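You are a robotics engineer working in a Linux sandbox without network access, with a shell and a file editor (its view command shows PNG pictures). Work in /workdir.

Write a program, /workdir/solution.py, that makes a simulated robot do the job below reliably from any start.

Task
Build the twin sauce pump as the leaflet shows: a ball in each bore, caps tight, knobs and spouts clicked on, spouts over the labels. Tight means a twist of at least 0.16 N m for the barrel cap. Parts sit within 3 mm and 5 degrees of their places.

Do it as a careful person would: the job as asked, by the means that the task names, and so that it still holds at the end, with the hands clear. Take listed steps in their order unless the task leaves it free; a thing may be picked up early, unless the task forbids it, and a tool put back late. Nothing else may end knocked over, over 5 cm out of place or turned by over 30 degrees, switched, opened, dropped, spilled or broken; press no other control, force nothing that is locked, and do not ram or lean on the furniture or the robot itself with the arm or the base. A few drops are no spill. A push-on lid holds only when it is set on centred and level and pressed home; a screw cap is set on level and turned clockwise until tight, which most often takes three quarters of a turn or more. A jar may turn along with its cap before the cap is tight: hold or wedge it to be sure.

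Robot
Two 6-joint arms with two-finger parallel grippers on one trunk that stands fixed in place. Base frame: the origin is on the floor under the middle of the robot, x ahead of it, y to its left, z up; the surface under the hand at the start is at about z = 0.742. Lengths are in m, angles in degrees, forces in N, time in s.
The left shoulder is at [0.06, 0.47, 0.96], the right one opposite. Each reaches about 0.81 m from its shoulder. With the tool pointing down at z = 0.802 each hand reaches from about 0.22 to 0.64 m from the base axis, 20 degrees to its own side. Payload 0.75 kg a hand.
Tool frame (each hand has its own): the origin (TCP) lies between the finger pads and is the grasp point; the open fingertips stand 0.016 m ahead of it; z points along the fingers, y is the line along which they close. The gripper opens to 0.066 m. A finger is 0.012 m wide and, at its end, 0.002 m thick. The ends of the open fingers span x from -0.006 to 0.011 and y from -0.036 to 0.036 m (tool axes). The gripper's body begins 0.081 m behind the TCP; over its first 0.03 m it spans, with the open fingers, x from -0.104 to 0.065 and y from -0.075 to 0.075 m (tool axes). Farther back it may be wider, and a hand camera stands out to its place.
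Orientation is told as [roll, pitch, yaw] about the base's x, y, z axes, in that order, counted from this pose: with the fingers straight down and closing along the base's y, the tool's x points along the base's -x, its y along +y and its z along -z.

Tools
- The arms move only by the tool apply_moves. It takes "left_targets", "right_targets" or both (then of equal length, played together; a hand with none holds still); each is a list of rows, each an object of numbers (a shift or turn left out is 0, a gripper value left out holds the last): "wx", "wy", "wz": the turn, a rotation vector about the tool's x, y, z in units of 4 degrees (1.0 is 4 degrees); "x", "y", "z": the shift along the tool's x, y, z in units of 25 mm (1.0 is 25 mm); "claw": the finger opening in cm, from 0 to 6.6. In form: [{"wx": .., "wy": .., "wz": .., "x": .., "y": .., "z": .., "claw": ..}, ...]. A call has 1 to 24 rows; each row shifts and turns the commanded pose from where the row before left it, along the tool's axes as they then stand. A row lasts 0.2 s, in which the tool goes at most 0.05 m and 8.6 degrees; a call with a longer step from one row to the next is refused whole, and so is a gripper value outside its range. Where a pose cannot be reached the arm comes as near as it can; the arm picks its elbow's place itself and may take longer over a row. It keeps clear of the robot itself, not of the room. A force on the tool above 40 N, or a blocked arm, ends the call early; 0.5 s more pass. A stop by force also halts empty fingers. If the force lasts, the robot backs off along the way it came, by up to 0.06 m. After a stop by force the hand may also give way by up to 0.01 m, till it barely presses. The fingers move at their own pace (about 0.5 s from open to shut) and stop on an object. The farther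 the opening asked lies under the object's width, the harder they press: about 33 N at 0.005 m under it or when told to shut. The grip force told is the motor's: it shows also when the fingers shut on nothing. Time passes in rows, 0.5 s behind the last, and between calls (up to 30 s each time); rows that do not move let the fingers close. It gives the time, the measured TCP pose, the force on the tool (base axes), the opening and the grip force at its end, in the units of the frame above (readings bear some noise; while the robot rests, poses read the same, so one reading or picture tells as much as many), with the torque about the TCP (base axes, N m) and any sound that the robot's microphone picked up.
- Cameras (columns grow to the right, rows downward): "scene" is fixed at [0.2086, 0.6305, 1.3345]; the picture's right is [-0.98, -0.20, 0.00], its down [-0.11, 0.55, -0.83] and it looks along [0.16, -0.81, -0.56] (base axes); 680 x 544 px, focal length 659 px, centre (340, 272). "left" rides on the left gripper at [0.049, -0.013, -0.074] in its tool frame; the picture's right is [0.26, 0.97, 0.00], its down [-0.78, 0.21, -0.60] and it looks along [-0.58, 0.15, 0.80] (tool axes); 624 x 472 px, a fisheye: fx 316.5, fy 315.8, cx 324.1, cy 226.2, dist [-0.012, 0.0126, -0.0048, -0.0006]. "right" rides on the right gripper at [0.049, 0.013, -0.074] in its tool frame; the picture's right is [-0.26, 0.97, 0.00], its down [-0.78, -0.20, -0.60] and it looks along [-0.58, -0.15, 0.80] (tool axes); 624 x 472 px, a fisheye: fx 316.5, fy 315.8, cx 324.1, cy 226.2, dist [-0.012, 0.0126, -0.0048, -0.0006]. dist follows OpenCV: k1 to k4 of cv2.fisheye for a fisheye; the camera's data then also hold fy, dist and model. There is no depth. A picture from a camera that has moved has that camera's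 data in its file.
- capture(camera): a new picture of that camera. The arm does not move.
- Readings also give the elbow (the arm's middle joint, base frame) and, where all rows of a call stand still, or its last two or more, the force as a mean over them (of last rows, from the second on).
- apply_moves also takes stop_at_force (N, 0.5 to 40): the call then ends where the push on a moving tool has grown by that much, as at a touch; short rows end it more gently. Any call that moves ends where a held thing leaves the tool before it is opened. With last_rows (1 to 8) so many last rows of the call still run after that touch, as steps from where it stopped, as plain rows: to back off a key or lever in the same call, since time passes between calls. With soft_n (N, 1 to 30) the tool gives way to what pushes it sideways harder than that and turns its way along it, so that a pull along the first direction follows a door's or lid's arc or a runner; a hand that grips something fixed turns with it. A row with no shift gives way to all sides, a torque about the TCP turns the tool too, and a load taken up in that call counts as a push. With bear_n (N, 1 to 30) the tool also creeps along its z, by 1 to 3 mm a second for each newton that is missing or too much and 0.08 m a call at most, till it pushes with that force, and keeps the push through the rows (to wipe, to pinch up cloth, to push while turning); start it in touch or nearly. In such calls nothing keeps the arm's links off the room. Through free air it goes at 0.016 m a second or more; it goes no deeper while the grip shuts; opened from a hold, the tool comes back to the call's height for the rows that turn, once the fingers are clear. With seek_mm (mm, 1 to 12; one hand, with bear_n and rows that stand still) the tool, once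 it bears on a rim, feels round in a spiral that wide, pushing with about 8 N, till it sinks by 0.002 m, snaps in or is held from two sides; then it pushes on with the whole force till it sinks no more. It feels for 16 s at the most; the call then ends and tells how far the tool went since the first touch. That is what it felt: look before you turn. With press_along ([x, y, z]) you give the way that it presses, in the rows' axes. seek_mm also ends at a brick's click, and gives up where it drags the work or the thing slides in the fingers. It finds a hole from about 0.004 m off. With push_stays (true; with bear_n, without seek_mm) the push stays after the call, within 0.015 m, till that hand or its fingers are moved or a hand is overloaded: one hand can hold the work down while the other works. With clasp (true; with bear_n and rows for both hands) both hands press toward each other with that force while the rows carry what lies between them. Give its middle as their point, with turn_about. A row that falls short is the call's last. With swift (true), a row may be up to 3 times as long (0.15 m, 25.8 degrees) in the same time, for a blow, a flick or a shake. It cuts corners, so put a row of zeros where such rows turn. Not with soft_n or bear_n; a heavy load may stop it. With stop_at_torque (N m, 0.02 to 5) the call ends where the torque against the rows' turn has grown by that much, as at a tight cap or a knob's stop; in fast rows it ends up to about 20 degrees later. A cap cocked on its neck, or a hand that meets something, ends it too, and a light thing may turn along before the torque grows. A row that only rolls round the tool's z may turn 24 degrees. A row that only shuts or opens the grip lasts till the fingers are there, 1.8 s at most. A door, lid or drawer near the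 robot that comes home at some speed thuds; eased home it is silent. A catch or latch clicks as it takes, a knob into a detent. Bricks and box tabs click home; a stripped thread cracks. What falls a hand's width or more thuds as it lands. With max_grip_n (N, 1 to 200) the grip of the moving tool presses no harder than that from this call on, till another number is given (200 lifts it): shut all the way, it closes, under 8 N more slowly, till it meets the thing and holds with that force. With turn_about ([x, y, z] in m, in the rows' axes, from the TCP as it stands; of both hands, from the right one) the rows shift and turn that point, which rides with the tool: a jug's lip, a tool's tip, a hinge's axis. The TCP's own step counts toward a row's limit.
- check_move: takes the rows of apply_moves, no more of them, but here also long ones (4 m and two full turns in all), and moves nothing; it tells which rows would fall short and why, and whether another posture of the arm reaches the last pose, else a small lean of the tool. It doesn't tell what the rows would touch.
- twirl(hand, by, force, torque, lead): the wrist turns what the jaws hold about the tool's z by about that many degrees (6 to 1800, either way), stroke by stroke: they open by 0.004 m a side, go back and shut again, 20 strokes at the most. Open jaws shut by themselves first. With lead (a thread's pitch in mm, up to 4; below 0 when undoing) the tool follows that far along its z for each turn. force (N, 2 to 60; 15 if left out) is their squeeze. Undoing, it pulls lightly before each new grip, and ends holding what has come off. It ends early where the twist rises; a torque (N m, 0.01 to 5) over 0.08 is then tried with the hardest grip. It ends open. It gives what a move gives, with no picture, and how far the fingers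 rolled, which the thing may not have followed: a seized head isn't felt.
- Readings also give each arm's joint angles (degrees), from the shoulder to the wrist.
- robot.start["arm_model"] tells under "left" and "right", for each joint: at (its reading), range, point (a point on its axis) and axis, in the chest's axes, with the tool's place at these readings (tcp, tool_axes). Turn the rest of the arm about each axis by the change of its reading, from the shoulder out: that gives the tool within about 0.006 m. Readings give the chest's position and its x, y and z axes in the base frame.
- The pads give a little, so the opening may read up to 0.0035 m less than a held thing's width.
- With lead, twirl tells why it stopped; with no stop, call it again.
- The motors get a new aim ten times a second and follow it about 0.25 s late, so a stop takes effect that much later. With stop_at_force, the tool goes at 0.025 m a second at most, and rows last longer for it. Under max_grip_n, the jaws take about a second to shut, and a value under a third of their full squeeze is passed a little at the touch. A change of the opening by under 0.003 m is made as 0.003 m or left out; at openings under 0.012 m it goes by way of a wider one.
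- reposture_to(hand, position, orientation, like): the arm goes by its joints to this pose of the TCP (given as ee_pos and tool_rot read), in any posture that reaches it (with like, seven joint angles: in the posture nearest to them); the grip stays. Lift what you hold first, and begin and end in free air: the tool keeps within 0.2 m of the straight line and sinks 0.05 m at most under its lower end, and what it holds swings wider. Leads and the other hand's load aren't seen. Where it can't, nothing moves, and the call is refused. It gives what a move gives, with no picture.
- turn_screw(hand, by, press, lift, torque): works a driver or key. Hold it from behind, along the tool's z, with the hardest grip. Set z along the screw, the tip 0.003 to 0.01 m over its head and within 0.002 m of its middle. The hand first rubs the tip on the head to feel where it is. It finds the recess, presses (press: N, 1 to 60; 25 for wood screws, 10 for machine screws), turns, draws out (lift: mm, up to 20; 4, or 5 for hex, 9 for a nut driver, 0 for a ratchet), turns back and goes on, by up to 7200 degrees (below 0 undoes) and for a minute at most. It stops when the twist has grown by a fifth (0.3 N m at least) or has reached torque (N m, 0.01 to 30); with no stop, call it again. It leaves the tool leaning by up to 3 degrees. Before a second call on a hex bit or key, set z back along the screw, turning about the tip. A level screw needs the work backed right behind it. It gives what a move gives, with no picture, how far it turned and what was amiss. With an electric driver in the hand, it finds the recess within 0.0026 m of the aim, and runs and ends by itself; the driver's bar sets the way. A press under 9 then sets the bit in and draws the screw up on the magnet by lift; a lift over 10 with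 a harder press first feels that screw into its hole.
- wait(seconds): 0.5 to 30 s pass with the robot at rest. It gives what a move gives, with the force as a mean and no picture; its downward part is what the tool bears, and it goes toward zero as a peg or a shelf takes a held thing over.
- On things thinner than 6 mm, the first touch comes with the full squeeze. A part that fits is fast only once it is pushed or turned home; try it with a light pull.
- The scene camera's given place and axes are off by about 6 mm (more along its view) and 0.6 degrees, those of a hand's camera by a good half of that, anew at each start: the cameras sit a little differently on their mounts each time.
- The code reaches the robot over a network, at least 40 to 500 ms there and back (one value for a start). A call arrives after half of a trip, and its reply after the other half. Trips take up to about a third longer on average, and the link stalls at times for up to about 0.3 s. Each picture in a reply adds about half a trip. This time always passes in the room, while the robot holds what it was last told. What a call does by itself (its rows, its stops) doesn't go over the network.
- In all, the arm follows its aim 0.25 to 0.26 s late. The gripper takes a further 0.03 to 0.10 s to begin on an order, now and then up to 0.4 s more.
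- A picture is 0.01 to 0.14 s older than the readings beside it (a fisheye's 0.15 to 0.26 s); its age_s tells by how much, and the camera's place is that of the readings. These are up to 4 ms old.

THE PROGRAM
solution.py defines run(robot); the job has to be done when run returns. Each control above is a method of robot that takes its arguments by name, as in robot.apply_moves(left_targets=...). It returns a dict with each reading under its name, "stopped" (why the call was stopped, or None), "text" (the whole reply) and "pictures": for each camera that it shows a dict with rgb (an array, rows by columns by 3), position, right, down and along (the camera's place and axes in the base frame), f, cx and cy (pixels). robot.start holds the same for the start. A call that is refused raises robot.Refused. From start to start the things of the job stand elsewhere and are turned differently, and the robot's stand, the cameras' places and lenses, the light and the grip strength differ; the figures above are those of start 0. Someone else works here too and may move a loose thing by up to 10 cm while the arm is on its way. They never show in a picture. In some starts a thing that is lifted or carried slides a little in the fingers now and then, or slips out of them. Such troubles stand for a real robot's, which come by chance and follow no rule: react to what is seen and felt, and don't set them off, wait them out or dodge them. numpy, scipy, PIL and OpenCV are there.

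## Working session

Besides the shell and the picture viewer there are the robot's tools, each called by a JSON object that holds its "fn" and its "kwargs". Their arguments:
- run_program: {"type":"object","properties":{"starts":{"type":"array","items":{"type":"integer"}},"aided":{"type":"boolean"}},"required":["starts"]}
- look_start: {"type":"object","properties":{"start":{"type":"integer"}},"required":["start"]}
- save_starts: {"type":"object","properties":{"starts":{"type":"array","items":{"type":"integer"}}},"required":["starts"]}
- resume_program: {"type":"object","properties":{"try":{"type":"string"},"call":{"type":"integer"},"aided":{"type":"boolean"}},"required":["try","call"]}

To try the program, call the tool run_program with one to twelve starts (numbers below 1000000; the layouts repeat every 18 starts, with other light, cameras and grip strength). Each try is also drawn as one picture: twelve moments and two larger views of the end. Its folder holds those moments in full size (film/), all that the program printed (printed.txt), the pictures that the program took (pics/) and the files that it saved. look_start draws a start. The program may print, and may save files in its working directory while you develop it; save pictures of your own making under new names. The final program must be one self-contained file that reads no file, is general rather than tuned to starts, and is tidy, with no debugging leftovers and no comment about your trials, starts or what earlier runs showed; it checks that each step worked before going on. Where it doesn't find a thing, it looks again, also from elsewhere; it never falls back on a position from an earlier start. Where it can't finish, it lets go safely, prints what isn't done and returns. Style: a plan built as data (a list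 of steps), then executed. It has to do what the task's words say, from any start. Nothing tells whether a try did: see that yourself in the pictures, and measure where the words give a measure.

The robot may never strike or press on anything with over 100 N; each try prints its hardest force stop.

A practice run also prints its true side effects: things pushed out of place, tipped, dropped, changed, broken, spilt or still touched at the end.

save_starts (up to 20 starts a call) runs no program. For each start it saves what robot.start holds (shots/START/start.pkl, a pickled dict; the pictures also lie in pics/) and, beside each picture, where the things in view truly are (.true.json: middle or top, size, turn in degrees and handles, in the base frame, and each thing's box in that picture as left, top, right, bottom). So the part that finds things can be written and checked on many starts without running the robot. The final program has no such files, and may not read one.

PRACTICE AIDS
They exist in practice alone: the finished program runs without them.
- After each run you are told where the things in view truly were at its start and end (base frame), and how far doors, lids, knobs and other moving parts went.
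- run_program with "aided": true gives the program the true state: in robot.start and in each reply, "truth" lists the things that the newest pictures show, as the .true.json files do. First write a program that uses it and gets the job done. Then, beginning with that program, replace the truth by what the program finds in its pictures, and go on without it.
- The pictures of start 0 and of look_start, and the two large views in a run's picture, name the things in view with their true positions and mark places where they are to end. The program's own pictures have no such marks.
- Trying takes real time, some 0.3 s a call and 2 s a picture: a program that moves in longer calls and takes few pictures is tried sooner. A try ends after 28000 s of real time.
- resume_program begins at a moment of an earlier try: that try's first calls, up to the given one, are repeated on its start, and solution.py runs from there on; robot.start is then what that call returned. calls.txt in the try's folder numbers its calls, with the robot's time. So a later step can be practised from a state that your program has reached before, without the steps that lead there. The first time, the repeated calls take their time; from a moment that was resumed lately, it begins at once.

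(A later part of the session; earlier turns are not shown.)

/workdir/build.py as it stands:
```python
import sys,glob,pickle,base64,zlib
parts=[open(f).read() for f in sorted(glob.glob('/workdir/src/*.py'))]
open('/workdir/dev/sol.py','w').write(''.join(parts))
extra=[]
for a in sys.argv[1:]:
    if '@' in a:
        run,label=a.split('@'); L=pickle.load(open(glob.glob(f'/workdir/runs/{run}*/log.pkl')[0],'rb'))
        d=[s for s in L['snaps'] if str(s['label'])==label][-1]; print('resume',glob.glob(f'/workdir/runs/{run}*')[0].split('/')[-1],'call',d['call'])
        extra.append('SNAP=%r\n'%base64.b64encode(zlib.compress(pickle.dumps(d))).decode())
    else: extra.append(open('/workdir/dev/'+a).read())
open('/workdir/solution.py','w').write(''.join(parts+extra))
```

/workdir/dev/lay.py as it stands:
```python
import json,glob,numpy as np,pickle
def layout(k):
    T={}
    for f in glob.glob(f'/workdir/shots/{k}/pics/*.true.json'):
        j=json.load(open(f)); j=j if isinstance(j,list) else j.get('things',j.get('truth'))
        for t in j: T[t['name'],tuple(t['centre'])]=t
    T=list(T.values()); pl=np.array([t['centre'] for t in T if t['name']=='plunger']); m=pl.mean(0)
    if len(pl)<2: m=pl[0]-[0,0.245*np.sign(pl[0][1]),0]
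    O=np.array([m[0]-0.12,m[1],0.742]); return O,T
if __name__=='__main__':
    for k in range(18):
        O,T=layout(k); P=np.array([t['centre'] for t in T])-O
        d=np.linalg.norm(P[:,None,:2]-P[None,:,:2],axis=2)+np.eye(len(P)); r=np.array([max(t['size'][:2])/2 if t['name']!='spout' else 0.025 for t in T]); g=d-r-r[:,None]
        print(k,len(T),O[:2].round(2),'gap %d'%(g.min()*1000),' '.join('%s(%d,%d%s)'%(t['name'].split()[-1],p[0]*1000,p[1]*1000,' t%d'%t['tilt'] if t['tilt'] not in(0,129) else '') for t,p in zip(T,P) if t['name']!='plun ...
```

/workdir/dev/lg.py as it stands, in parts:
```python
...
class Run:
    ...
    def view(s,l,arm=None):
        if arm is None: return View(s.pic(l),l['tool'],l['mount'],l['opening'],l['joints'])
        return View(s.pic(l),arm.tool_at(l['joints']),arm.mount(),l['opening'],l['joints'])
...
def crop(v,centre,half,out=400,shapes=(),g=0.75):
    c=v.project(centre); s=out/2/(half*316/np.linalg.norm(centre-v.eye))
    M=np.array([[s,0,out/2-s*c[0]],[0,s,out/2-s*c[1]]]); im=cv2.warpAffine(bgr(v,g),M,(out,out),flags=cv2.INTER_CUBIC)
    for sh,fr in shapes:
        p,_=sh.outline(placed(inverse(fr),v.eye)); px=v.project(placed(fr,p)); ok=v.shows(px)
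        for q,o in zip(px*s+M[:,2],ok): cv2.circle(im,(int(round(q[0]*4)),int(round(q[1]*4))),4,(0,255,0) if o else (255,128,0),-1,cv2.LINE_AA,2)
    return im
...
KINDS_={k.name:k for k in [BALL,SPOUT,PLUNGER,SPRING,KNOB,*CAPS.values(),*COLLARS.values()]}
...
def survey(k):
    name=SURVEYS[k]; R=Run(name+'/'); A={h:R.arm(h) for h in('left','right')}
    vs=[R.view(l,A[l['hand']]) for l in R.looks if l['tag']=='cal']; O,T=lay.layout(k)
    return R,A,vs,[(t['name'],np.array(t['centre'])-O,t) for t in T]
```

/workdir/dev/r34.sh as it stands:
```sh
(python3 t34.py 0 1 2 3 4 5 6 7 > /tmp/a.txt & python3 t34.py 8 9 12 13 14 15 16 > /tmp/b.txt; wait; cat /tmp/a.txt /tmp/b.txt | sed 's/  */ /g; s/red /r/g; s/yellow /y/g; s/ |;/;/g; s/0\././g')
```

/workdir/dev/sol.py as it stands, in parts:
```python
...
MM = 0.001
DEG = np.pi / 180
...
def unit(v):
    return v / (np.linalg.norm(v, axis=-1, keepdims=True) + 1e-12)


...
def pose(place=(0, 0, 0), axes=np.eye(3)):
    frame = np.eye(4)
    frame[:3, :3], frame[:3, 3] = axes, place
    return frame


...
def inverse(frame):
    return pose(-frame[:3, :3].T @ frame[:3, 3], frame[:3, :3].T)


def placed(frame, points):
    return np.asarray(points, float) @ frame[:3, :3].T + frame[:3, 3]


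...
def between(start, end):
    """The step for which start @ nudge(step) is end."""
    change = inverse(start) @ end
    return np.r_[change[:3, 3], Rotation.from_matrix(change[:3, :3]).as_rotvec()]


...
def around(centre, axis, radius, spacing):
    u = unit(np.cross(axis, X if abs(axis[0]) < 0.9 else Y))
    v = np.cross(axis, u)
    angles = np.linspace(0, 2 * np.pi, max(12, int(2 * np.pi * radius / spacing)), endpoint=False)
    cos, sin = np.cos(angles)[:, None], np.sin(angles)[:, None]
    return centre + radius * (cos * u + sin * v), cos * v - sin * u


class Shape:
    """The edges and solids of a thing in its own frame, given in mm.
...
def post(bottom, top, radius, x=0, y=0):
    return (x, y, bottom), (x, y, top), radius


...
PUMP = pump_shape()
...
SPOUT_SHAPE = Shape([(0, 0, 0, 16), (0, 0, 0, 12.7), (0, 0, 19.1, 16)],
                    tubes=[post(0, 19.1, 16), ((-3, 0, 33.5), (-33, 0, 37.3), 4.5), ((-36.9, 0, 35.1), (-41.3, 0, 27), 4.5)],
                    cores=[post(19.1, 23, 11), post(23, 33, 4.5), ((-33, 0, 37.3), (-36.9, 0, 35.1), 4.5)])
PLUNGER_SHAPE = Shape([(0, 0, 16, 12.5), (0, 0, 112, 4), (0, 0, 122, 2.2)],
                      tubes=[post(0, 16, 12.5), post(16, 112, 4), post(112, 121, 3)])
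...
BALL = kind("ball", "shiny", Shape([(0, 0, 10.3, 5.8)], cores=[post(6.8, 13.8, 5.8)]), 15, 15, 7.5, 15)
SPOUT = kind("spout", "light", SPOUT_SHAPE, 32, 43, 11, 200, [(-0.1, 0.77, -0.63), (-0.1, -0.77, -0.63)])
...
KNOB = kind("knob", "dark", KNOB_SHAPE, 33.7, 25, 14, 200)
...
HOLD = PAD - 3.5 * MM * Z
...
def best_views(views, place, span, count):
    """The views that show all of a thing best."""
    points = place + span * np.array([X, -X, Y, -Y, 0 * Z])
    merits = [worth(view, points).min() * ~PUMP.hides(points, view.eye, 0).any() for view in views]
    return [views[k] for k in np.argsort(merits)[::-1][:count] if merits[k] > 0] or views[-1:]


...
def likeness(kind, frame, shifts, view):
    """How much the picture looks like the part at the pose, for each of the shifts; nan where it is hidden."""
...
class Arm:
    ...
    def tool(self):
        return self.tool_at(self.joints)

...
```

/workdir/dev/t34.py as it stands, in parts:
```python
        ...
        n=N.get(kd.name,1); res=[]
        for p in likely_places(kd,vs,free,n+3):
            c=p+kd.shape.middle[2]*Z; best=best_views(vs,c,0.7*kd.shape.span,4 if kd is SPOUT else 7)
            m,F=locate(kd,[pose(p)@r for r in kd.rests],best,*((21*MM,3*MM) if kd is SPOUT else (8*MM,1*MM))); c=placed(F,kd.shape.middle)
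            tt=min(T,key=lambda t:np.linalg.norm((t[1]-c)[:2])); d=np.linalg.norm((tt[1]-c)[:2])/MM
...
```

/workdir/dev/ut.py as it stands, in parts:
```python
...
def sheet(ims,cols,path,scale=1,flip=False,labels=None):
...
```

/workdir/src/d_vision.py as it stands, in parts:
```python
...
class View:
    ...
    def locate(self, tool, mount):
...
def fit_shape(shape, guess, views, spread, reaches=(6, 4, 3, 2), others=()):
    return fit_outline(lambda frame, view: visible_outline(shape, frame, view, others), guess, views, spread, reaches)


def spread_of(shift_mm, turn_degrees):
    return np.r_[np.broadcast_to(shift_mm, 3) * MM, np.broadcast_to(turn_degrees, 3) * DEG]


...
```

View /workdir/tmp/a.png

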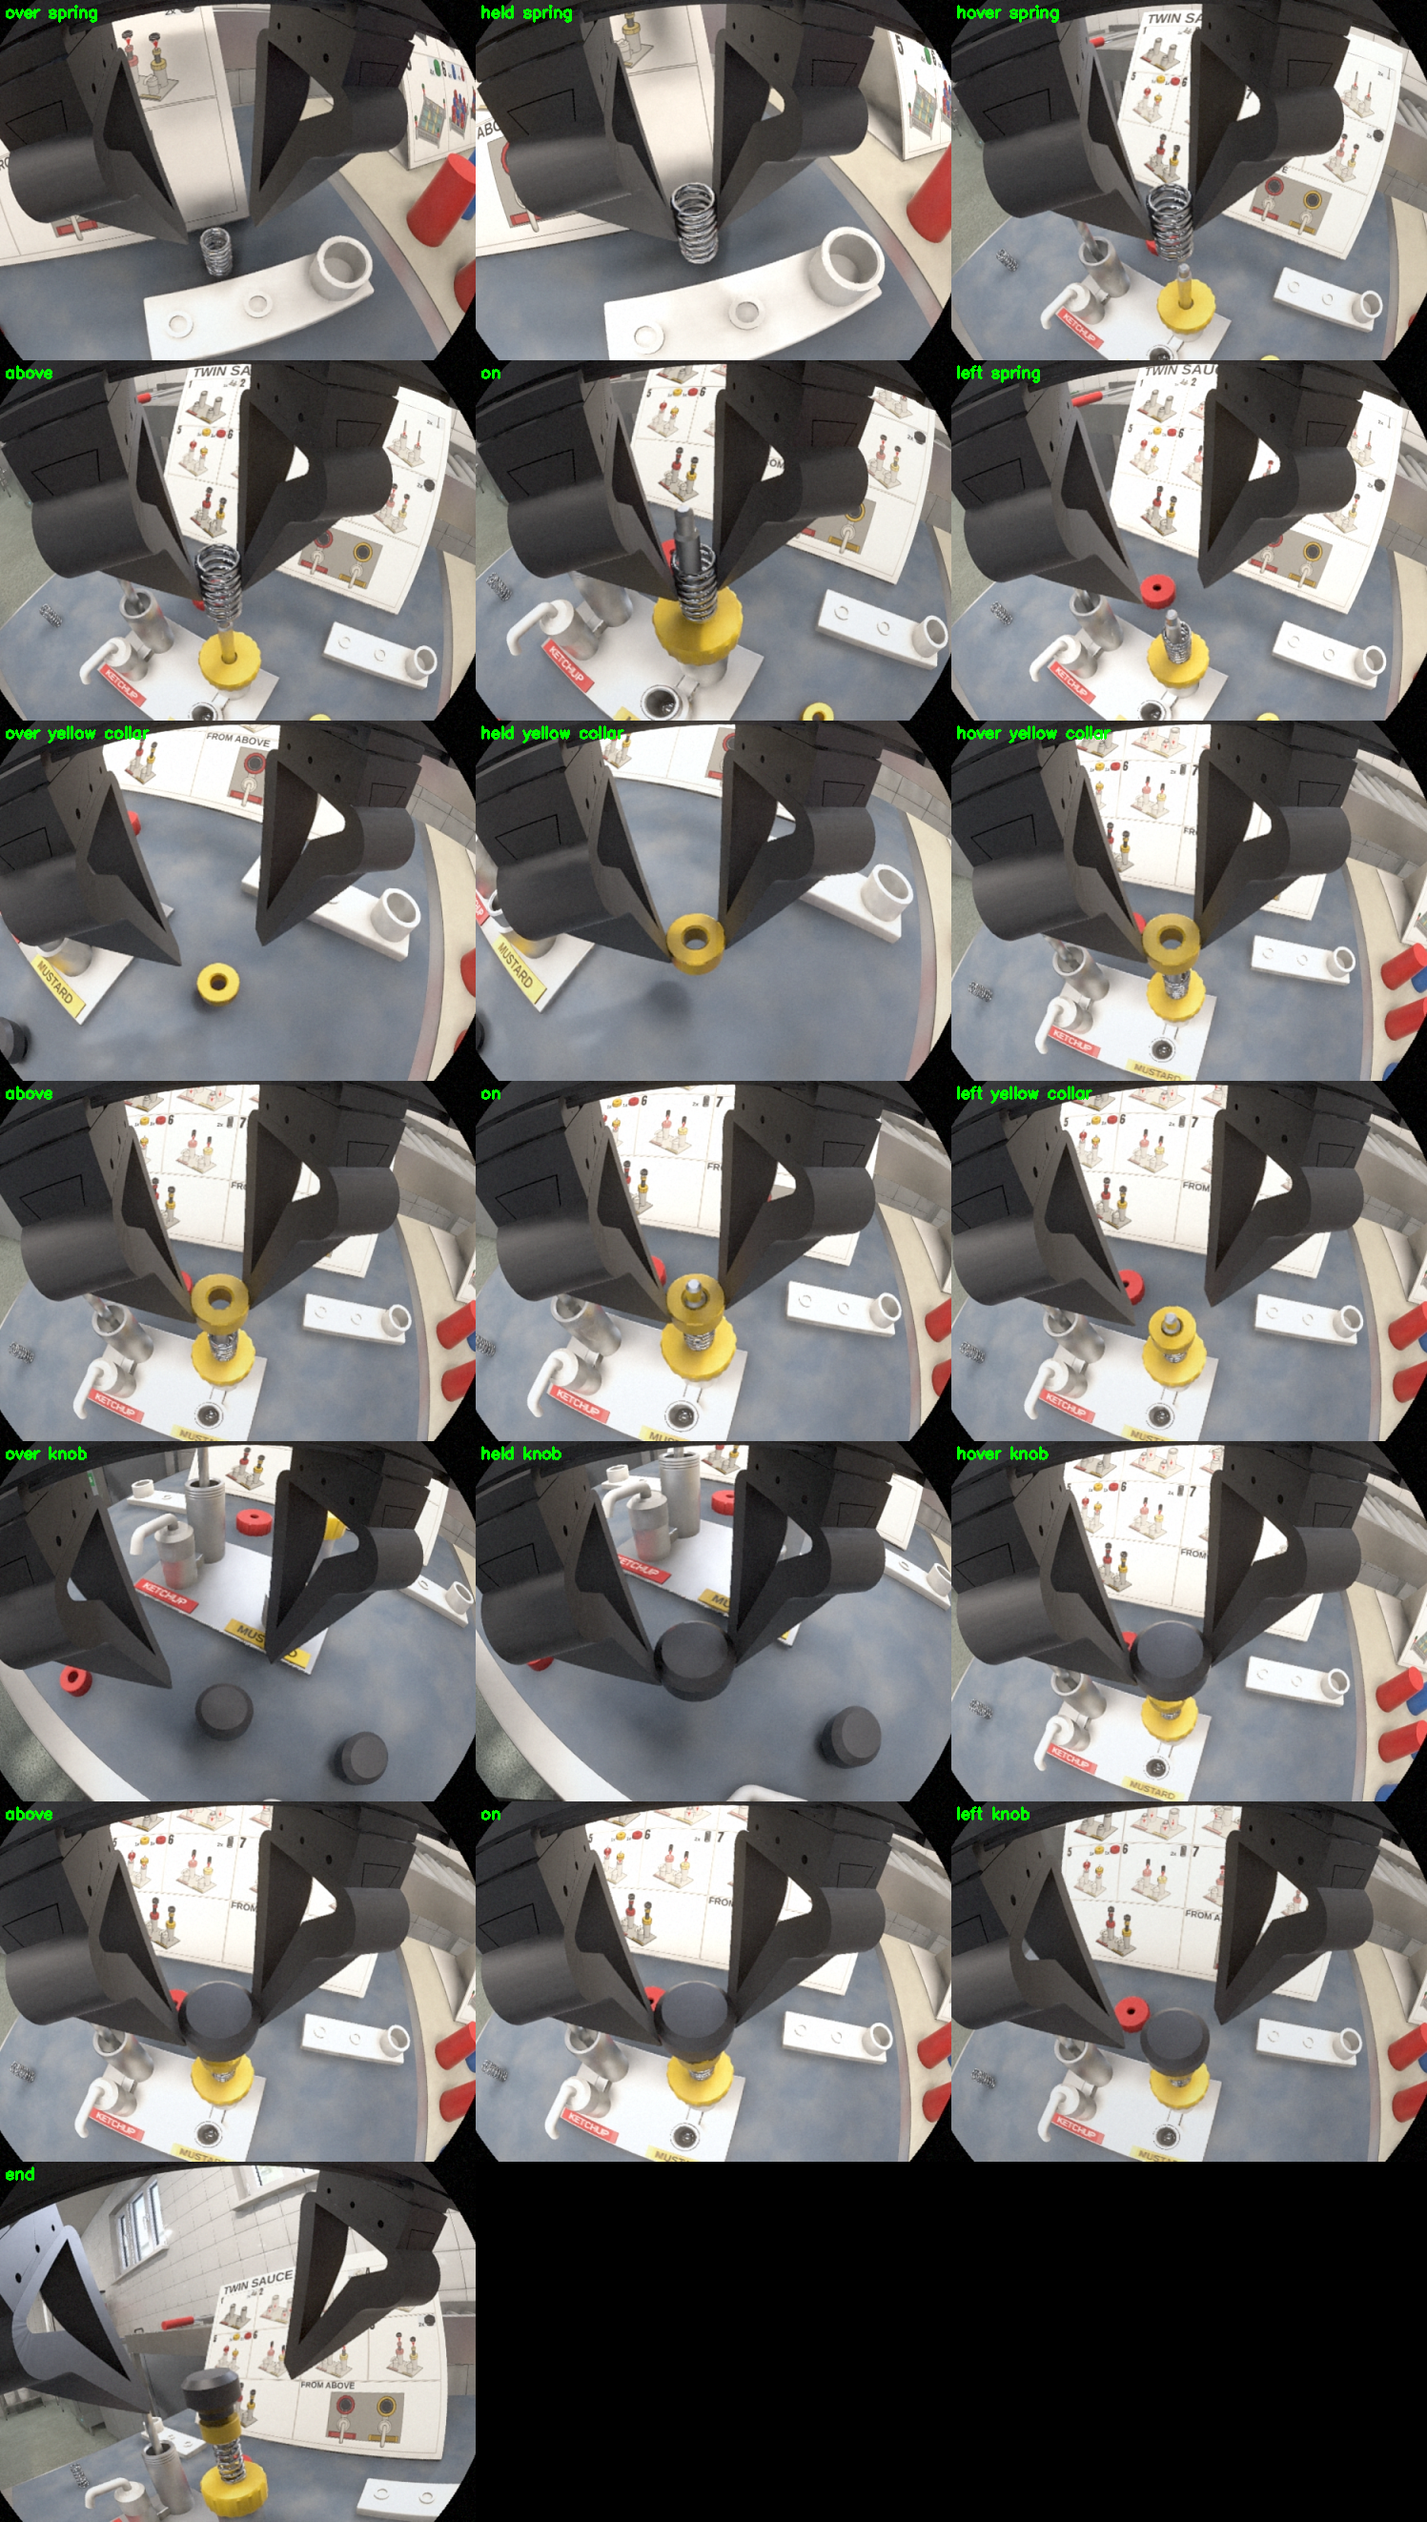

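```bash
cd /workdir/dev; python3 ../build.py >/dev/null; cat t35.py; cat > t36.py <<'E'
from lg import *
import sys
ims=[]
for k in (2,3,12):
    R,A,vs,T=survey(k)
    for n,c,t in T:
        if 'knob' in n:
            bv=best_views(vs,c,0.015,7); F=pose(np.r_[c[:2],t['foot_top_z'][0]-0.742])
            m=[likeness(KNOB,F,np.zeros((1,3)),v)[0] for v in bv]; print(k,c/MM,np.array(m))
            ims+=[crop(v,c,0.035,170) for v in bv]
ut.sheet(ims,7,'/workdir/tmp/a.png')
E
python3 t36.py
```

```text
from lg import *
ims=[];lab=[]
for k in (2,3,12,6,5):
    R,A,vs,T=survey(k)
    for n,c,t in T:
        if 'cap' in n or 'knob' in n:
            best=sorted(vs,key=lambda v:-worth(v,c))[:3]
            for v in best[::2]:
                ims.append(crop(v,c,0.04,160,g=1)); px=v.project(c+[0.008,0.008,0.009]).astype(int); lab.append('%d,%d,%d'%tuple(v.rgb[px[1],px[0]]))
ut.sheet(ims,8,'/workdir/tmp/a.png',1,False,lab)
2 [-92.  39.  12.] [0.49 0.64 0.35 0.67 0.3  0.22 0.69]
2 [-115.  -36.   12.] [0.73 0.4  0.42 0.73 0.66 0.7  0.78]
3 [  -4. -154.   12.] [0.58 0.42 0.49 0.43 0.47 0.51 0.71]
3 [ -80. -152.   12.] [0.74 0.68 0.46 0.71 0.69 0.71 0.67]
12 [-82. 233.  12.] [0.46 0.74 0.52 0.61 0.45 0.47 0.35]
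12 [  22. -304.   12.] [0.7  0.77 0.79 0.77 0.47 0.5  0.45]
```

View /workdir/tmp/a.png

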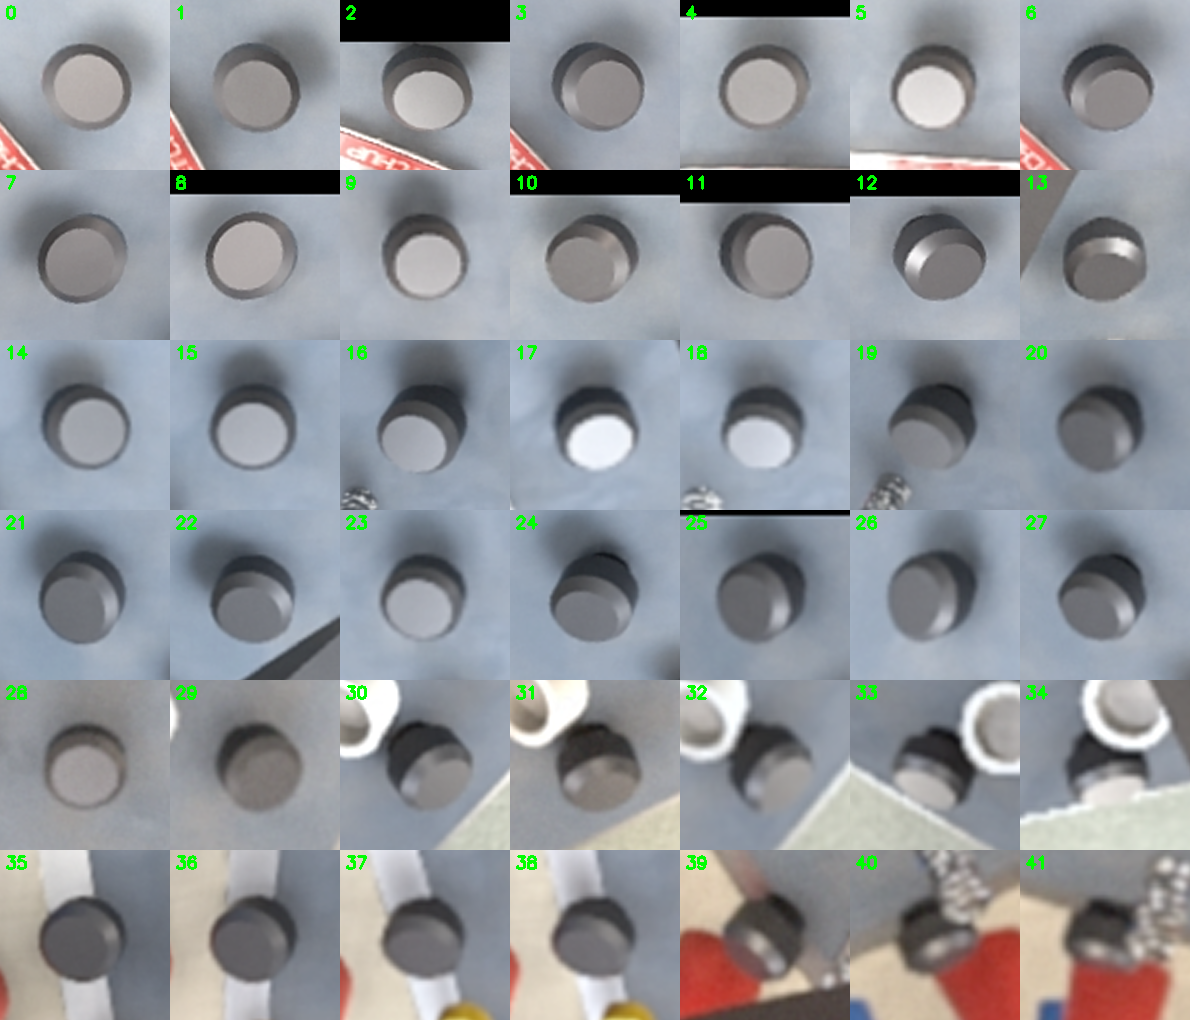

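```bash
cd /workdir/dev; sed -i 's/(21\*MM,3\*MM) if kd is SPOUT else (8\*MM,1\*MM)/(21*MM,3*MM) if kd is SPOUT else (0.4*kd.width+3*MM,1.5*MM)/; s/free,n+3/free,n+4/' t34.py; sh r34.sh; cat > t37.py <<'E'
from lg import *
ims=[];lab=[]
R=Run('023'); print([l['tag'] for l in R.looks])
for l in R.looks:
    v=R.view(l)
    if l['tag']=='over plunger': F=pose([0.12,0.245*np.sign(v.eye[1]),0.012])
    elif l['load'] is not None and len(ims)<10: F=v.tool@l['load']
    else: continue
    ims.append(crop(v,placed(F,60*MM*Z),0.06,480,[(PLUNGER_SHAPE,F)])); lab.append(l['tag'])
ut.sheet(ims[:6],3,'/workdir/tmp/a.png',1,True,lab)
E
python3 t37.py
```

```text
0 rcap .96:.7 | .29:collar; ycap .94:1.0 | .27:collar; rcollar .90:1.0 | .37:cap; ycollar .90:.7 | .36:(-30,-273); knob .74:1.5 .63:.0 | .27:spout; spout .62:1.0 .62:1.0 | .29:(-97,-310); spring .83:.5 .48:1.1 | .40:ball; ball .77:3.0 .75:1.6 .70:3.2 .64:3.8 | .20:(-161,-171); t=12
1 rcap .89:1.1 | .31:collar; ycap .83:1.8 | .26:collar; rcollar .83:2.2 | .34:cap; ycollar .84:.7 | .32:cap; knob .70:1.0 .64:1.0 | .17:(-147,-198); spout .80:.0 .70:.0 | .29:(69,-312); spring .85:.7 .61:.7 | .44:collar; ball .76:3.0 .72:2.0 .71:3.4 .42:3.5 | .37:(-118,-226); t=12
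2 rcap .80:1.4 | .30:collar; ycap .71:1.0 | .24:collar; rcollar .82:.0 | .30:cap; ycollar .83:.5 | .19:(-198,271); knob .62:.5 .58:.7 | .29:(-163,106); spout .61:1.0 .56:3.6 | .30:(152,-130); spring .87:.5 .69:1.4 | .41:ball; ball .73:1.6 .69:2.5 .65:1.6 .41:3.5 | .38:(168,-215); t=12
3 rcap .92:.7 | .26:collar; ycap .79:.5 | .24:collar; rcollar .90:.0 | .33:cap; ycollar .75:.5 | .12:(-86,-329); knob .66:1.6 .53:1.5 | .25:spout; spout .67:3.6 .54:1.4 | .41:(-122,-318); spring .85:.5 .83:.5 | .40:collar; ball .73:3.4 .58:2.5 .54:2.8 .52:1.0 | .40:(-148,-318); t=12
4 rcap .88:.0 | .25:collar; ycap .95:1.1 | .24:(-132,78); rcollar .78:.5 | .29:(-161,170); ycollar .83:1.6 | .13:(-147,46); knob .54:2.5 .53:1.1 | .32:(-55,-145); spout .66:1.4 .49:1.0 | .37:(-195,-74); spring .84:.0 .83:.7 | .38:ball; ball .81:2.2 .76:2.1 .76:3.2 .64:2.5 | .24:(157,243); t=12
5 rcap .97:.0 | .27:collar; ycap .97:1.8 | .26:collar; rcollar .97:1.1 | .36:cap; ycollar .91:.5 | .19:(-86,-327); knob .64:.5 .57:.7 | .30:(210,318); spout .72:2.0 .50:.0 | .43:(-197,-67); spring .86:.5 .45:2.5 | .40:ball; ball .78:4.0 .73:3.5 .64:2.1 .60:4.0 | .22:spring; t=12
6 rcap 1.02:.5 | .29:collar; ycap .99:1.1 | .27:collar; rcollar .95:.0 | ; ycollar .91:.7 | .18:spout; knob .68:1.6 .65:.0 | .17:(-171,270); spout .80:1.0 .75:1.4 | .32:(0,-314); spring .85:.5 .71:1.0 | .40:ball; ball .76:3.0 .73:3.2 .58:4.3 .37:1.6 | .24:(-105,-194); t=12
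7 rcap .99:1.0 | .28:collar; ycap .86:1.0 | .30:collar; rcollar .90:1.0 | .33:cap; ycollar .94:.7 | .39:cap; knob .69:1.4 .57:.7 | .24:(201,-227); spout .77:1.0 .47:.0 | .29:(-83,-310); spring .84:.5 .74:1.1 | .41:ball; ball .76:2.5 .75:2.5 .75:4.5 .64:3.5 | .25:(147,266); t=12
8 rcap .88:.7 | .29:collar; ycap .98:1.1 | .26:collar; rcollar .89:1.4 | .32:cap; ycollar .87:.5 | .18:spout; knob .69:1.0 .69:1.6 | .24:(177,320); spout .70:2.0 .69:3.0 | .29:(8,-319); spring .79:.7 .58:1.0 | .41:ball; ball .72:2.5 .71:2.9 .68:3.4 .45:2.1 | .25:(147,-265); t=12
9 rcap .99:.0 | .26:collar; ycap 1.00:.5 | .27:collar; rcollar .93:1.0 | .37:cap; ycollar .91:.5 | .15:(-123,243); knob .70:.7 .67:.5 | .26:(207,317); spout .81:.0 .74:1.0 | .19:(233,255); spring .60:1.4 .52:2.1 | .39:ball; ball .74:1.5 .71:3.8 .66:1.8 .43:5.1 | .24:spring; t=12
12 rcap .91:.7 | .30:collar; ycap .96:.7 | .24:(-162,-322); rcollar .93:.5 | ; ycollar .84:.5 | .23:(-171,-325); knob .60:1.6 .58:1.8 | .28:(157,-220); spout .76:2.2 .73:1.4 | .41:(77,-326); spring .85:.5 .68:1.0 | .44:ball; ball .81:3.5 .77:1.8 .75:1.1 .51:3.6 | .31:(35,-324); t=13
13 rcap .98:.0 | .27:collar; ycap .98:.5 | .21:collar; rcollar .95:.5 | .27:(128,12); ycollar .83:.5 | .41:cap; knob .72:.0 .67:.0 | .21:ball; spout .82:1.0 .70:2.8 | .28:(81,-309); spring .63:1.6 .55:1.8 | .43:ball; ball .81:3.5 .74:1.0 .62:2.5 .53:1.4 | .23:(147,-238); t=12
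14 rcap .98:1.0 | .27:collar; ycap .95:1.0 | .26:collar; rcollar .88:.7 | .35:cap; ycollar .92:.5 | .32:cap; knob .71:.7 .64:.5 | .29:(182,-279); spout .71:1.0 .71:2.2 | .32:(188,146); spring .84:1.1 .83:.5 | .44:ball; ball .84:1.5 .75:4.0 .74:2.2 .73:2.2 | .37:(241,245); t=12
15 rcap .98:.5 | .27:collar; ycap .92:.0 | .22:collar; rcollar .91:1.0 | .38:cap; ycollar .82:1.1 | .19:(-200,23); knob .59:.5 .52:2.1 | .23:(207,319); spout .71:2.0 .55:.0 | .33:(-2,-310); spring .85:1.0 .65:.7 | .46:ball; ball .79:1.8 .73:2.5 .73:2.5 .72:1.6 | .24:spring; t=12
16 rcap 1.00:.0 | .28:collar; ycap .95:1.1 | .24:collar; rcollar .87:1.0 | ; ycollar .92:.5 | .16:(-199,-50); knob .71:.7 .67:2.1 | .33:(157,224); spout .64:1.0 .49:3.2 | .26:(-4,-326); spring .75:2.1 .62:1.1 | .36:ball; ball .77:3.0 .75:4.5 .72:4.0 .71:2.1 | .34:(-185,-175); t=12
['over plunger', 'held plunger', 'hover plunger', 'above', 'left plunger', 'peer', 'over plunger', 'held plunger', 'hover plunger', 'above', 'left plunger', 'peer']
```

View /workdir/tmp/a.png

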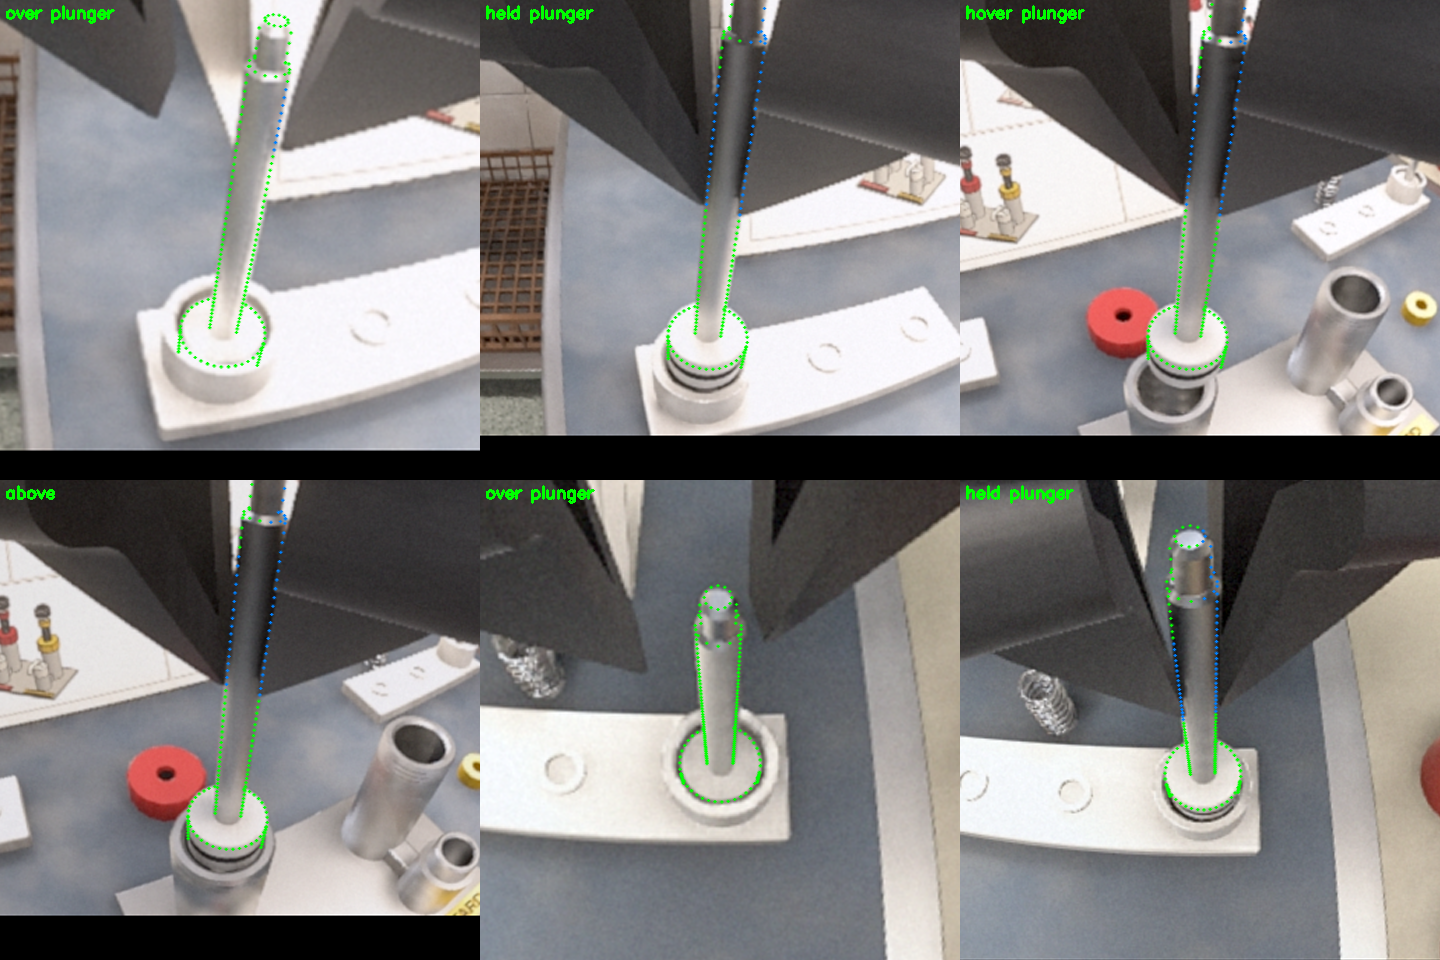

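```bash
cd /workdir/dev; cat > t38.py <<'E'
from lg import *
O,T=lay.layout(0); ims=[];lab=[]
for name in ('012','018'):
    R=Run(name); print([l['tag'] for l in R.looks])
    for l in R.looks:
        v=R.view(l)
        if l['tag'].startswith('over ball'):
            c=min([np.array(t['centre'])-O for t in T if 'ball' in t['name']],key=lambda c:np.linalg.norm(c-v.tool[:3,3])); F=pose(c*[1,1,0])
            u=unit(v.eye-c); S=Shape(tubes=[post(7,8,0.5)]); S.edges=[around(7.5*MM*Z,u,7.5*MM,1.5*MM)]
            ims.append(crop(v,c,0.018,240,[(S,F)])); lab.append(l['tag'])
        elif l['tag'] in('held ball','hover ball'): ims.append(crop(v,placed(v.tool,HOLD),0.018,240)); lab.append(l['tag'])
        elif l['tag'] not in ('cal',):
            for x,z in((25,85),(-21,49)):
              for y in(50,-50):
                p=np.array([x,y,z])*MM
                if np.hypot(*(v.eye-p)[:2])<0.025: ims.append(crop(v,p,0.02,240)); lab.append(l['tag'])
for k in (2,6,9,1):
    R,A,vs,T2=survey(k)
    for n,c,t in T2:
        if 'ball' in n: ims.append(crop(best_views(vs,c,0.01,1)[0],c,0.018,240)); lab.append(k)
ut.sheet(ims[:42],6,'/workdir/tmp/a.png',1,True,lab)
E
python3 t38.py
```

```text
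['over ball', 'held ball', 'hover ball', 'left ball', 'over ball', 'held ball', 'hover ball', 'left ball', 'over ball', 'held ball', 'hover ball', 'left ball', 'over ball', 'held ball', 'hover ball', 'left ball', 'over spout', 'held spout']
['over ball', 'held ball', 'hover ball', 'left ball', 'over ball', 'held ball', 'hover ball', 'left ball', 'over ball', 'held ball', 'hover ball', 'left ball', 'over ball', 'held ball', 'hover ball', 'left ball', 'over spout', 'held spout', 'hover spout', 'down', 'left spout', 'left spout', 'over spout', 'held spout', 'hover spout', 'left spout']
```

View /workdir/tmp/a.png

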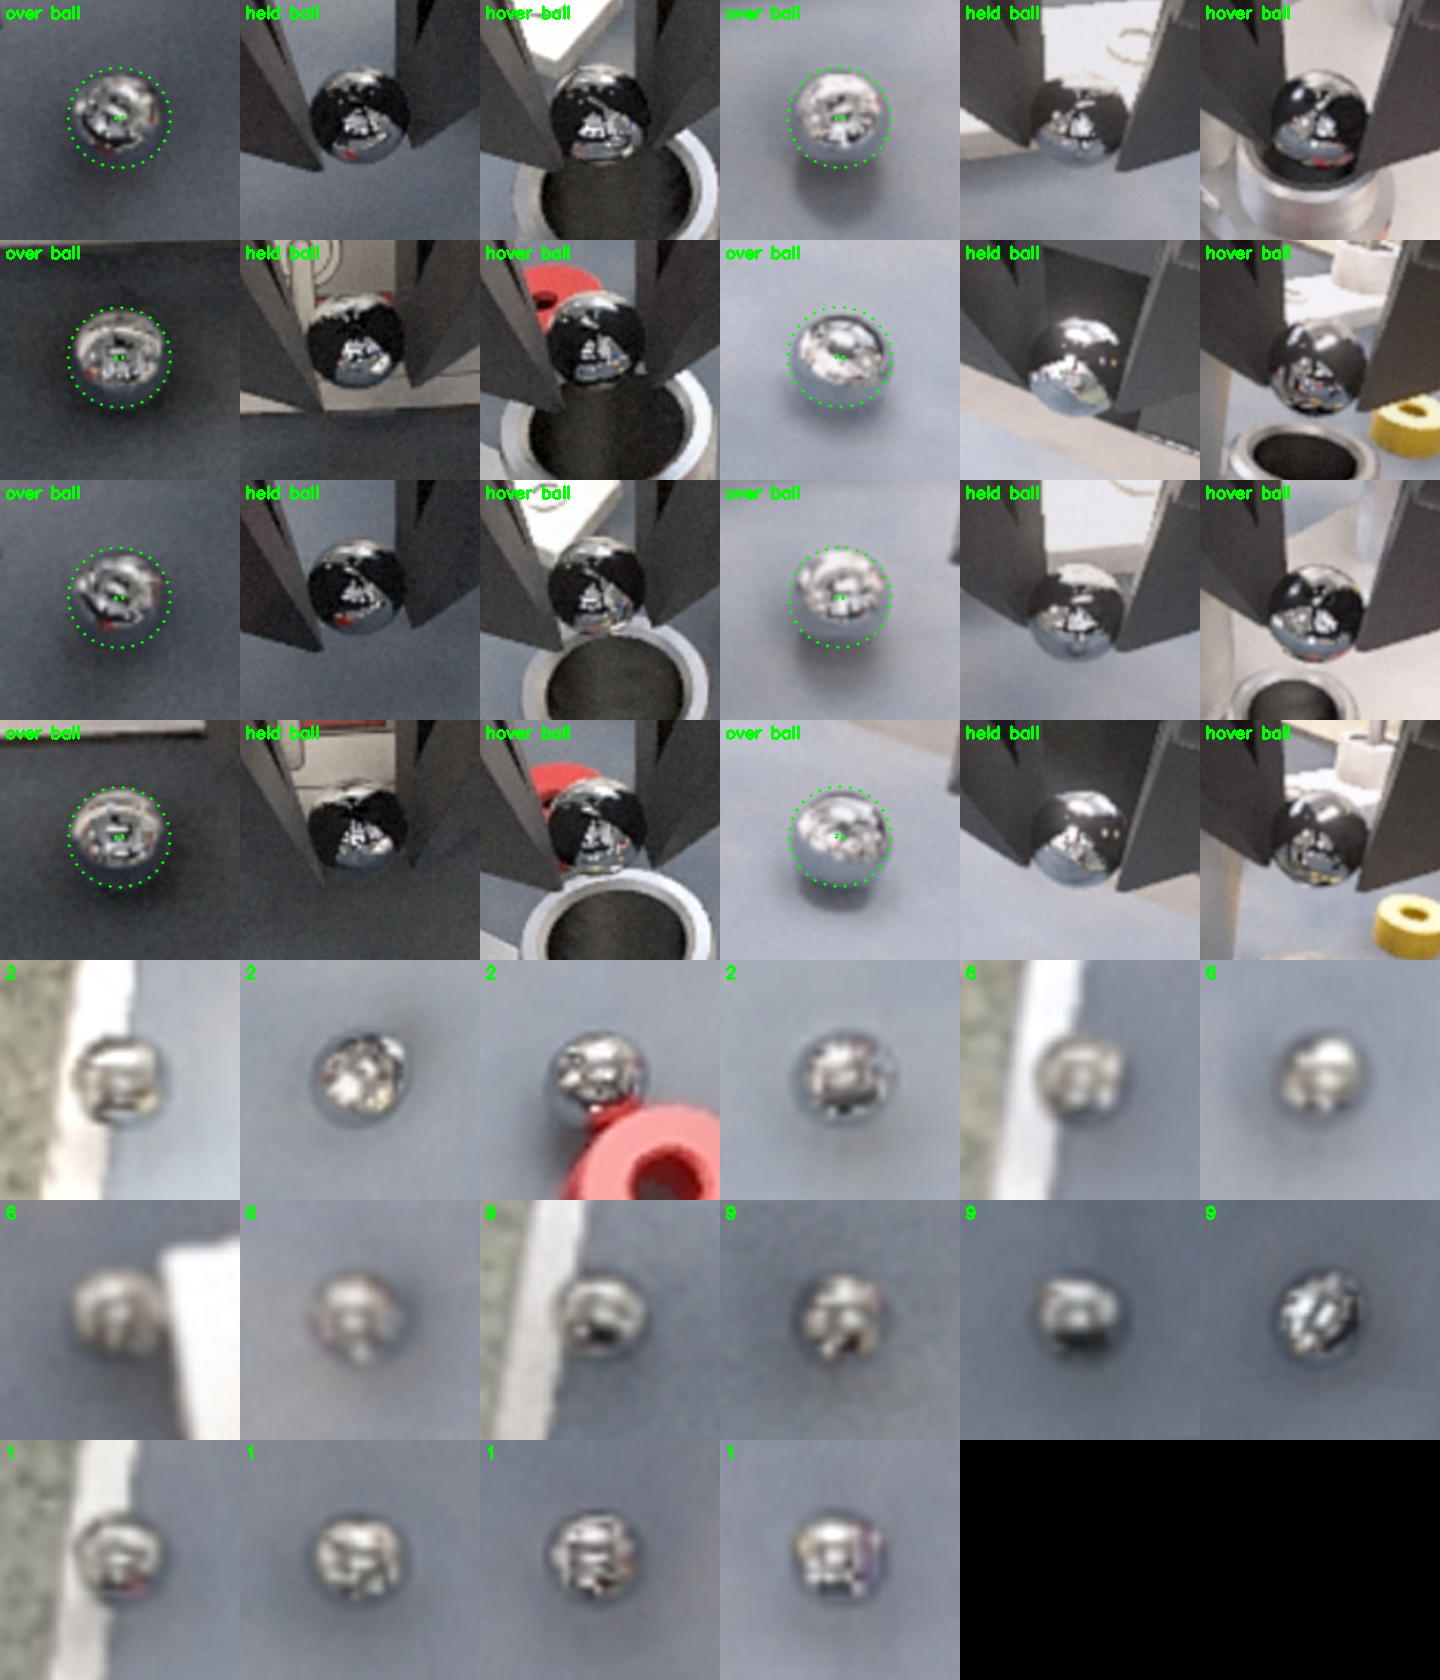

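```bash
cd /workdir/dev; cat > t39.py <<'E'
from lg import *
O,T=lay.layout(0); rng=np.random.default_rng(0)
for name in ('012','018','020','023','024','026'):
    R=Run(name)
    for l in R.looks:
        v=R.view(l); w=l['tag'].split(' ',1)
        if len(w)<2 or w[1] not in KINDS_: continue
        k=KINDS_[w[1]]
        if w[0]=='over' and k is not SPOUT:
            t=min([t for t in T if t['name'].split()[-1]==k.name.split()[-1]],key=lambda t:np.linalg.norm(np.array(t['centre'])-O-v.tool[:3,3])); c=np.array(t['centre'])-O; F=pose(np.r_[c[:2],t['foot_top_z'][0]-0.742])
            G=pose([0.003,-0.002,0])@F; m,G=locate(k,[G],[v],10*MM,0.5*MM); f=fit_shape(k.shape,G,[v],spread_of((2,2,0.5),(1,1,1)),(4,3,2,2))
            print(name,l['tag'],'%.2f'%m,(G-F)[:2,3]/MM,'fit %.2f %d'%(f.match,f.count),(f.pose-F)[:3,3]/MM)
        elif w[0] in('held','hover') and k is not BALL:
            F=v.tool@l['load']; P=placed(inverse(F),placed(v.tool,HOLD)); 
            S=np.diag(spread_of((2,0.4,2),(1,4,1.5))); A=inverse(F)[:3,:3]@v.tool[:3,:3]; steps=np.block([[A,np.cross(P,A.T).T],[0*A,A]])@S
            f=fit_shape(k.shape,F,[v],steps,(8,6,4,3,2,2)); d=between(v.tool@pose(HOLD),f.pose@inverse(F)@v.tool@pose(HOLD))
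            m=likeness(k,f.pose,np.zeros((1,3)),v)[0]
            s=''
            if w[0]=='hover':
                p=fit_shape(PUMP,pose(),[v],spread_of((3,3,1),(0.2,0.2,2)),(6,4,3,2,2),[(k.shape,f.pose)]); e=between(pose(),p.pose); s='pump %.2f %d %s %.1f'%(p.match,p.count,e[:3]/MM,e[5]/DEG)
            print(name,l['tag'],'like %.2f fit %.2f %d'%(m,f.match,f.count),d[:3]/MM,d[3:]/DEG,'foot',(f.pose-F)[:3,3]/MM,s)
E
python3 t39.py
```

```text
012 over ball 0.93 [-0.5 -0.5] fit 0.82 11 [-0.   -0.3   0.02]
012 over ball 0.94 [-0.5  0. ] fit 0.64 11 [-0.07  0.04  0.02]
012 over ball 0.92 [-0.5 -0.5] fit 0.64 11 [ 0.43 -0.63  0.04]
012 over ball 0.91 [1.  0.5] fit 0.55 11 [1.06 0.56 0.03]
012 held spout like 0.56 fit 0.77 92 [-1.2  -0.11 -0.21] [-0.57 -0.17  0.66] foot [0.03 0.63 1.07] 
018 over ball 0.94 [0. 0.] fit 0.73 11 [0.73 0.56 0.02]
018 over ball 0.92 [ 0.  -0.5] fit 0.82 11 [ 0.85 -0.17  0.02]
018 over ball 0.89 [-1.  0.] fit 0.73 11 [-0.28  0.47  0.07]
018 over ball 0.90 [1.  0.5] fit 0.73 11 [ 2.58  0.7  -0.13]
018 held spout like 0.51 fit 0.85 92 [-1.14 -0.14 -0.67] [-0.64 -0.36  0.24] foot [0.12 0.14 1.36] 
018 hover spout like 0.82 fit 0.80 91 [-0.98 -0.09 -0.76] [-0.39 -0.01  0.59] foot [ 0.17 -1.24  0.01] pump 0.00 1 [0. 0. 0.] 0.0
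018 held spout like 0.00 fit 0.15 80 [-1.61 -0.19  0.78] [-0.1  -0.38  0.72] foot [ 1.76 -0.52 -0.26] 
018 hover spout like 0.00 fit 0.19 75 [-0.19  0.09  0.09] [-0.13  1.9   0.2 ] foot [-0.02  0.15 -0.02] pump 0.73 320 [0.1  0.14 0.33] 0.1
020 held spout like 0.53 fit 0.92 83 [-3.01  0.02 -1.03] [-0.01 -0.14 -1.08] foot [-0.66  1.54  2.73] 
020 hover spout like 0.66 fit 0.67 84 [-2.97 -0.03 -0.98] [-0.28  0.86 -0.47] foot [ 0.07 -2.88 -1.06] pump 0.00 0 [0. 0. 0.] 0.0
020 held spout like 0.39 fit 0.86 78 [-1.01  0.06  0.94] [ 0.13 -0.79 -0.62] foot [ 0.76 -1.15 -0.59] 
020 hover spout like 0.00 fit 0.74 78 [-0.9  -0.04  0.63] [ 0.5  -0.74 -0.81] foot [ 0.93 -0.71 -0.32] pump 0.86 335 [ 0.05 -0.07  0.18] -0.1
020 held spout like 0.68 fit 0.69 85 [ 0.03 -0.36  0.12] [ 0.54 -0.48  0.33] foot [-0.02  0.38 -0.04] 
020 hover spout like 0.62 fit 0.45 84 [ 0.34 -0.17 -0.49] [ 0.33 -0.59  0.03] foot [ 0.03 -0.13  0.73] pump 0.00 0 [0. 0. 0.] 0.0
020 held spout like 0.11 fit 0.24 84 [-0.08 -0.23  0.5 ] [ 0.2  -5.36  0.95] foot [ 0.92 -0.27 -0.46] 
020 hover spout like 0.10 fit 0.29 84 [1.07 0.21 1.47] [ 0.15 -0.6  -0.09] foot [-1.   -0.08 -1.46] pump 0.85 311 [-0.05  0.07  0.25] 0.1
023 over plunger 0.40 [ 4.  -2.5] fit 0.40 166 [ 2.16 -2.1   0.07]
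023 held plunger like 0.36 fit 0.49 124 [ 1.68 -0.08 -0.6 ] [-0.28  0.56  0.32] foot [-1.96  1.65 -0.17] 
023 hover plunger like 0.43 fit 0.51 124 [ 1.65 -0.04 -0.32] [-0.05  0.47  0.06] foot [-1.56  1.65 -0.42] pump 0.86 281 [ 0.06  0.11 -0.05] -0.1
023 over plunger 0.69 [1. 0.] fit 0.48 176 [ 0.78 -0.54 -0.09]
023 held plunger like 0.56 fit 0.61 126 [0.48 0.26 0.11] [ 0.35 -0.23  0.02] foot [-0.11 -0.26 -0.11] 
023 hover plunger like 0.46 fit 0.70 125 [0.21 0.12 0.17] [ 0.63 -0.94  0.01] foot [ 1.29 -0.11 -0.15] pump 0.78 491 [ 0.16 -0.15  0.03] 0.1
024 over yellow cap 1.06 [-0.5 -0.5] fit 0.80 129 [-0.23 -0.41  0.03]
024 held yellow cap like 1.03 fit 0.77 106 [ 0.6  -0.12  0.12] [-0.15  0.98  0.  ] foot [-0.69 -0.28 -0.11] 
024 hover yellow cap like 0.95 fit 0.78 106 [ 0.52 -0.07  0.22] [-0.37  0.82  0.  ] foot [-0.54 -0.33 -0.22] pump 0.76 456 [0.05 0.03 0.16] 0.1
026 over spring 0.64 [0. 0.] fit 0.98 64 [-0.85 -0.33 -0.24]
026 held spring like 0.97 fit 0.79 29 [ 0.78 -0.    1.88] [ 0.19  2.96 -0.08] foot [-1.43 -0.08 -1.89] 
026 hover spring like 0.56 fit 0.63 30 [0.37 0.05 2.38] [ 0.37  4.39 -0.15] foot [-0.9  -1.06 -2.27] pump 0.65 463 [-0.65 -0.13 -0.08] -0.4
026 over yellow collar 1.01 [-0.5 -0.5] fit 0.88 112 [-0.74 -0.71  0.41]
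026 held yellow collar like 0.89 fit 0.64 72 [ 1.2  -0.02 -0.49] [-0.04  2.8   0.  ] foot [-1.05 -1.08  0.47] 
026 hover yellow collar like 0.79 fit 0.77 73 [ 1.58  0.03 -0.84] [ 0.05 -1.27 -0.  ] foot [-1.26 -0.7   0.86] pump 0.64 539 [-0.6  -0.08  0.08] -0.5
026 over knob 0.69 [ 0. -1.] fit 0.89 125 [ 0.1  -0.7   0.05]
026 held knob like 0.62 fit 0.90 91 [ 0.41 -0.06  0.01] [ 0.26 -0.29  0.02] foot [-0.16 -0.33 -0.  ] 
026 hover knob like 0.50 fit 0.84 90 [ 0.41 -0.06 -0.08] [ 0.21 -0.53  0.01] foot [-0.19 -0.24  0.1 ] pump 0.64 525 [-0.58 -0.15 -0.02] -0.4
```

```bash
cd /workdir/dev; cat > t40.py <<'E'
from lg import *
ims=[];lab=[]
for name in ('020',):
    R=Run(name); print([l['tag'] for l in R.looks]); n=0
    for l in R.looks:
        v=R.view(l)
        if l['tag'] in('held spout','hover spout'):
            F=v.tool@l['load']
            if F[2,2]>0.9: ims.append(crop(v,placed(F,[-0.005,0,0.02]),0.04,480,[(SPOUT_SHAPE,F)])); lab.append(l['tag'])
        if l['tag']=='left spout' and abs(v.tool[0,3]+0.02)<0.03 and abs(abs(v.tool[1,3])-0.05)<0.03:
            F=pose([-0.0211,0.05*np.sign(v.tool[1,3]),0.038]); ims.append(crop(v,placed(F,[-0.005,0,0.02]),0.04,480,[(SPOUT_SHAPE,F)])); lab.append(l['tag'])
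ut.sheet(ims,3,'/workdir/tmp/a.png',1,True,lab)
E
python3 t40.py
```

```text
['over spout', 'held spout', 'hover spout', 'down', 'rolled', 'left spout', 'left spout', 'over spout', 'held spout', 'hover spout', 'left spout', 'over spout', 'held spout', 'hover spout', 'down', 'rolled', 'left spout', 'left spout', 'over spout', 'held spout', 'hover spout', 'left spout']
```

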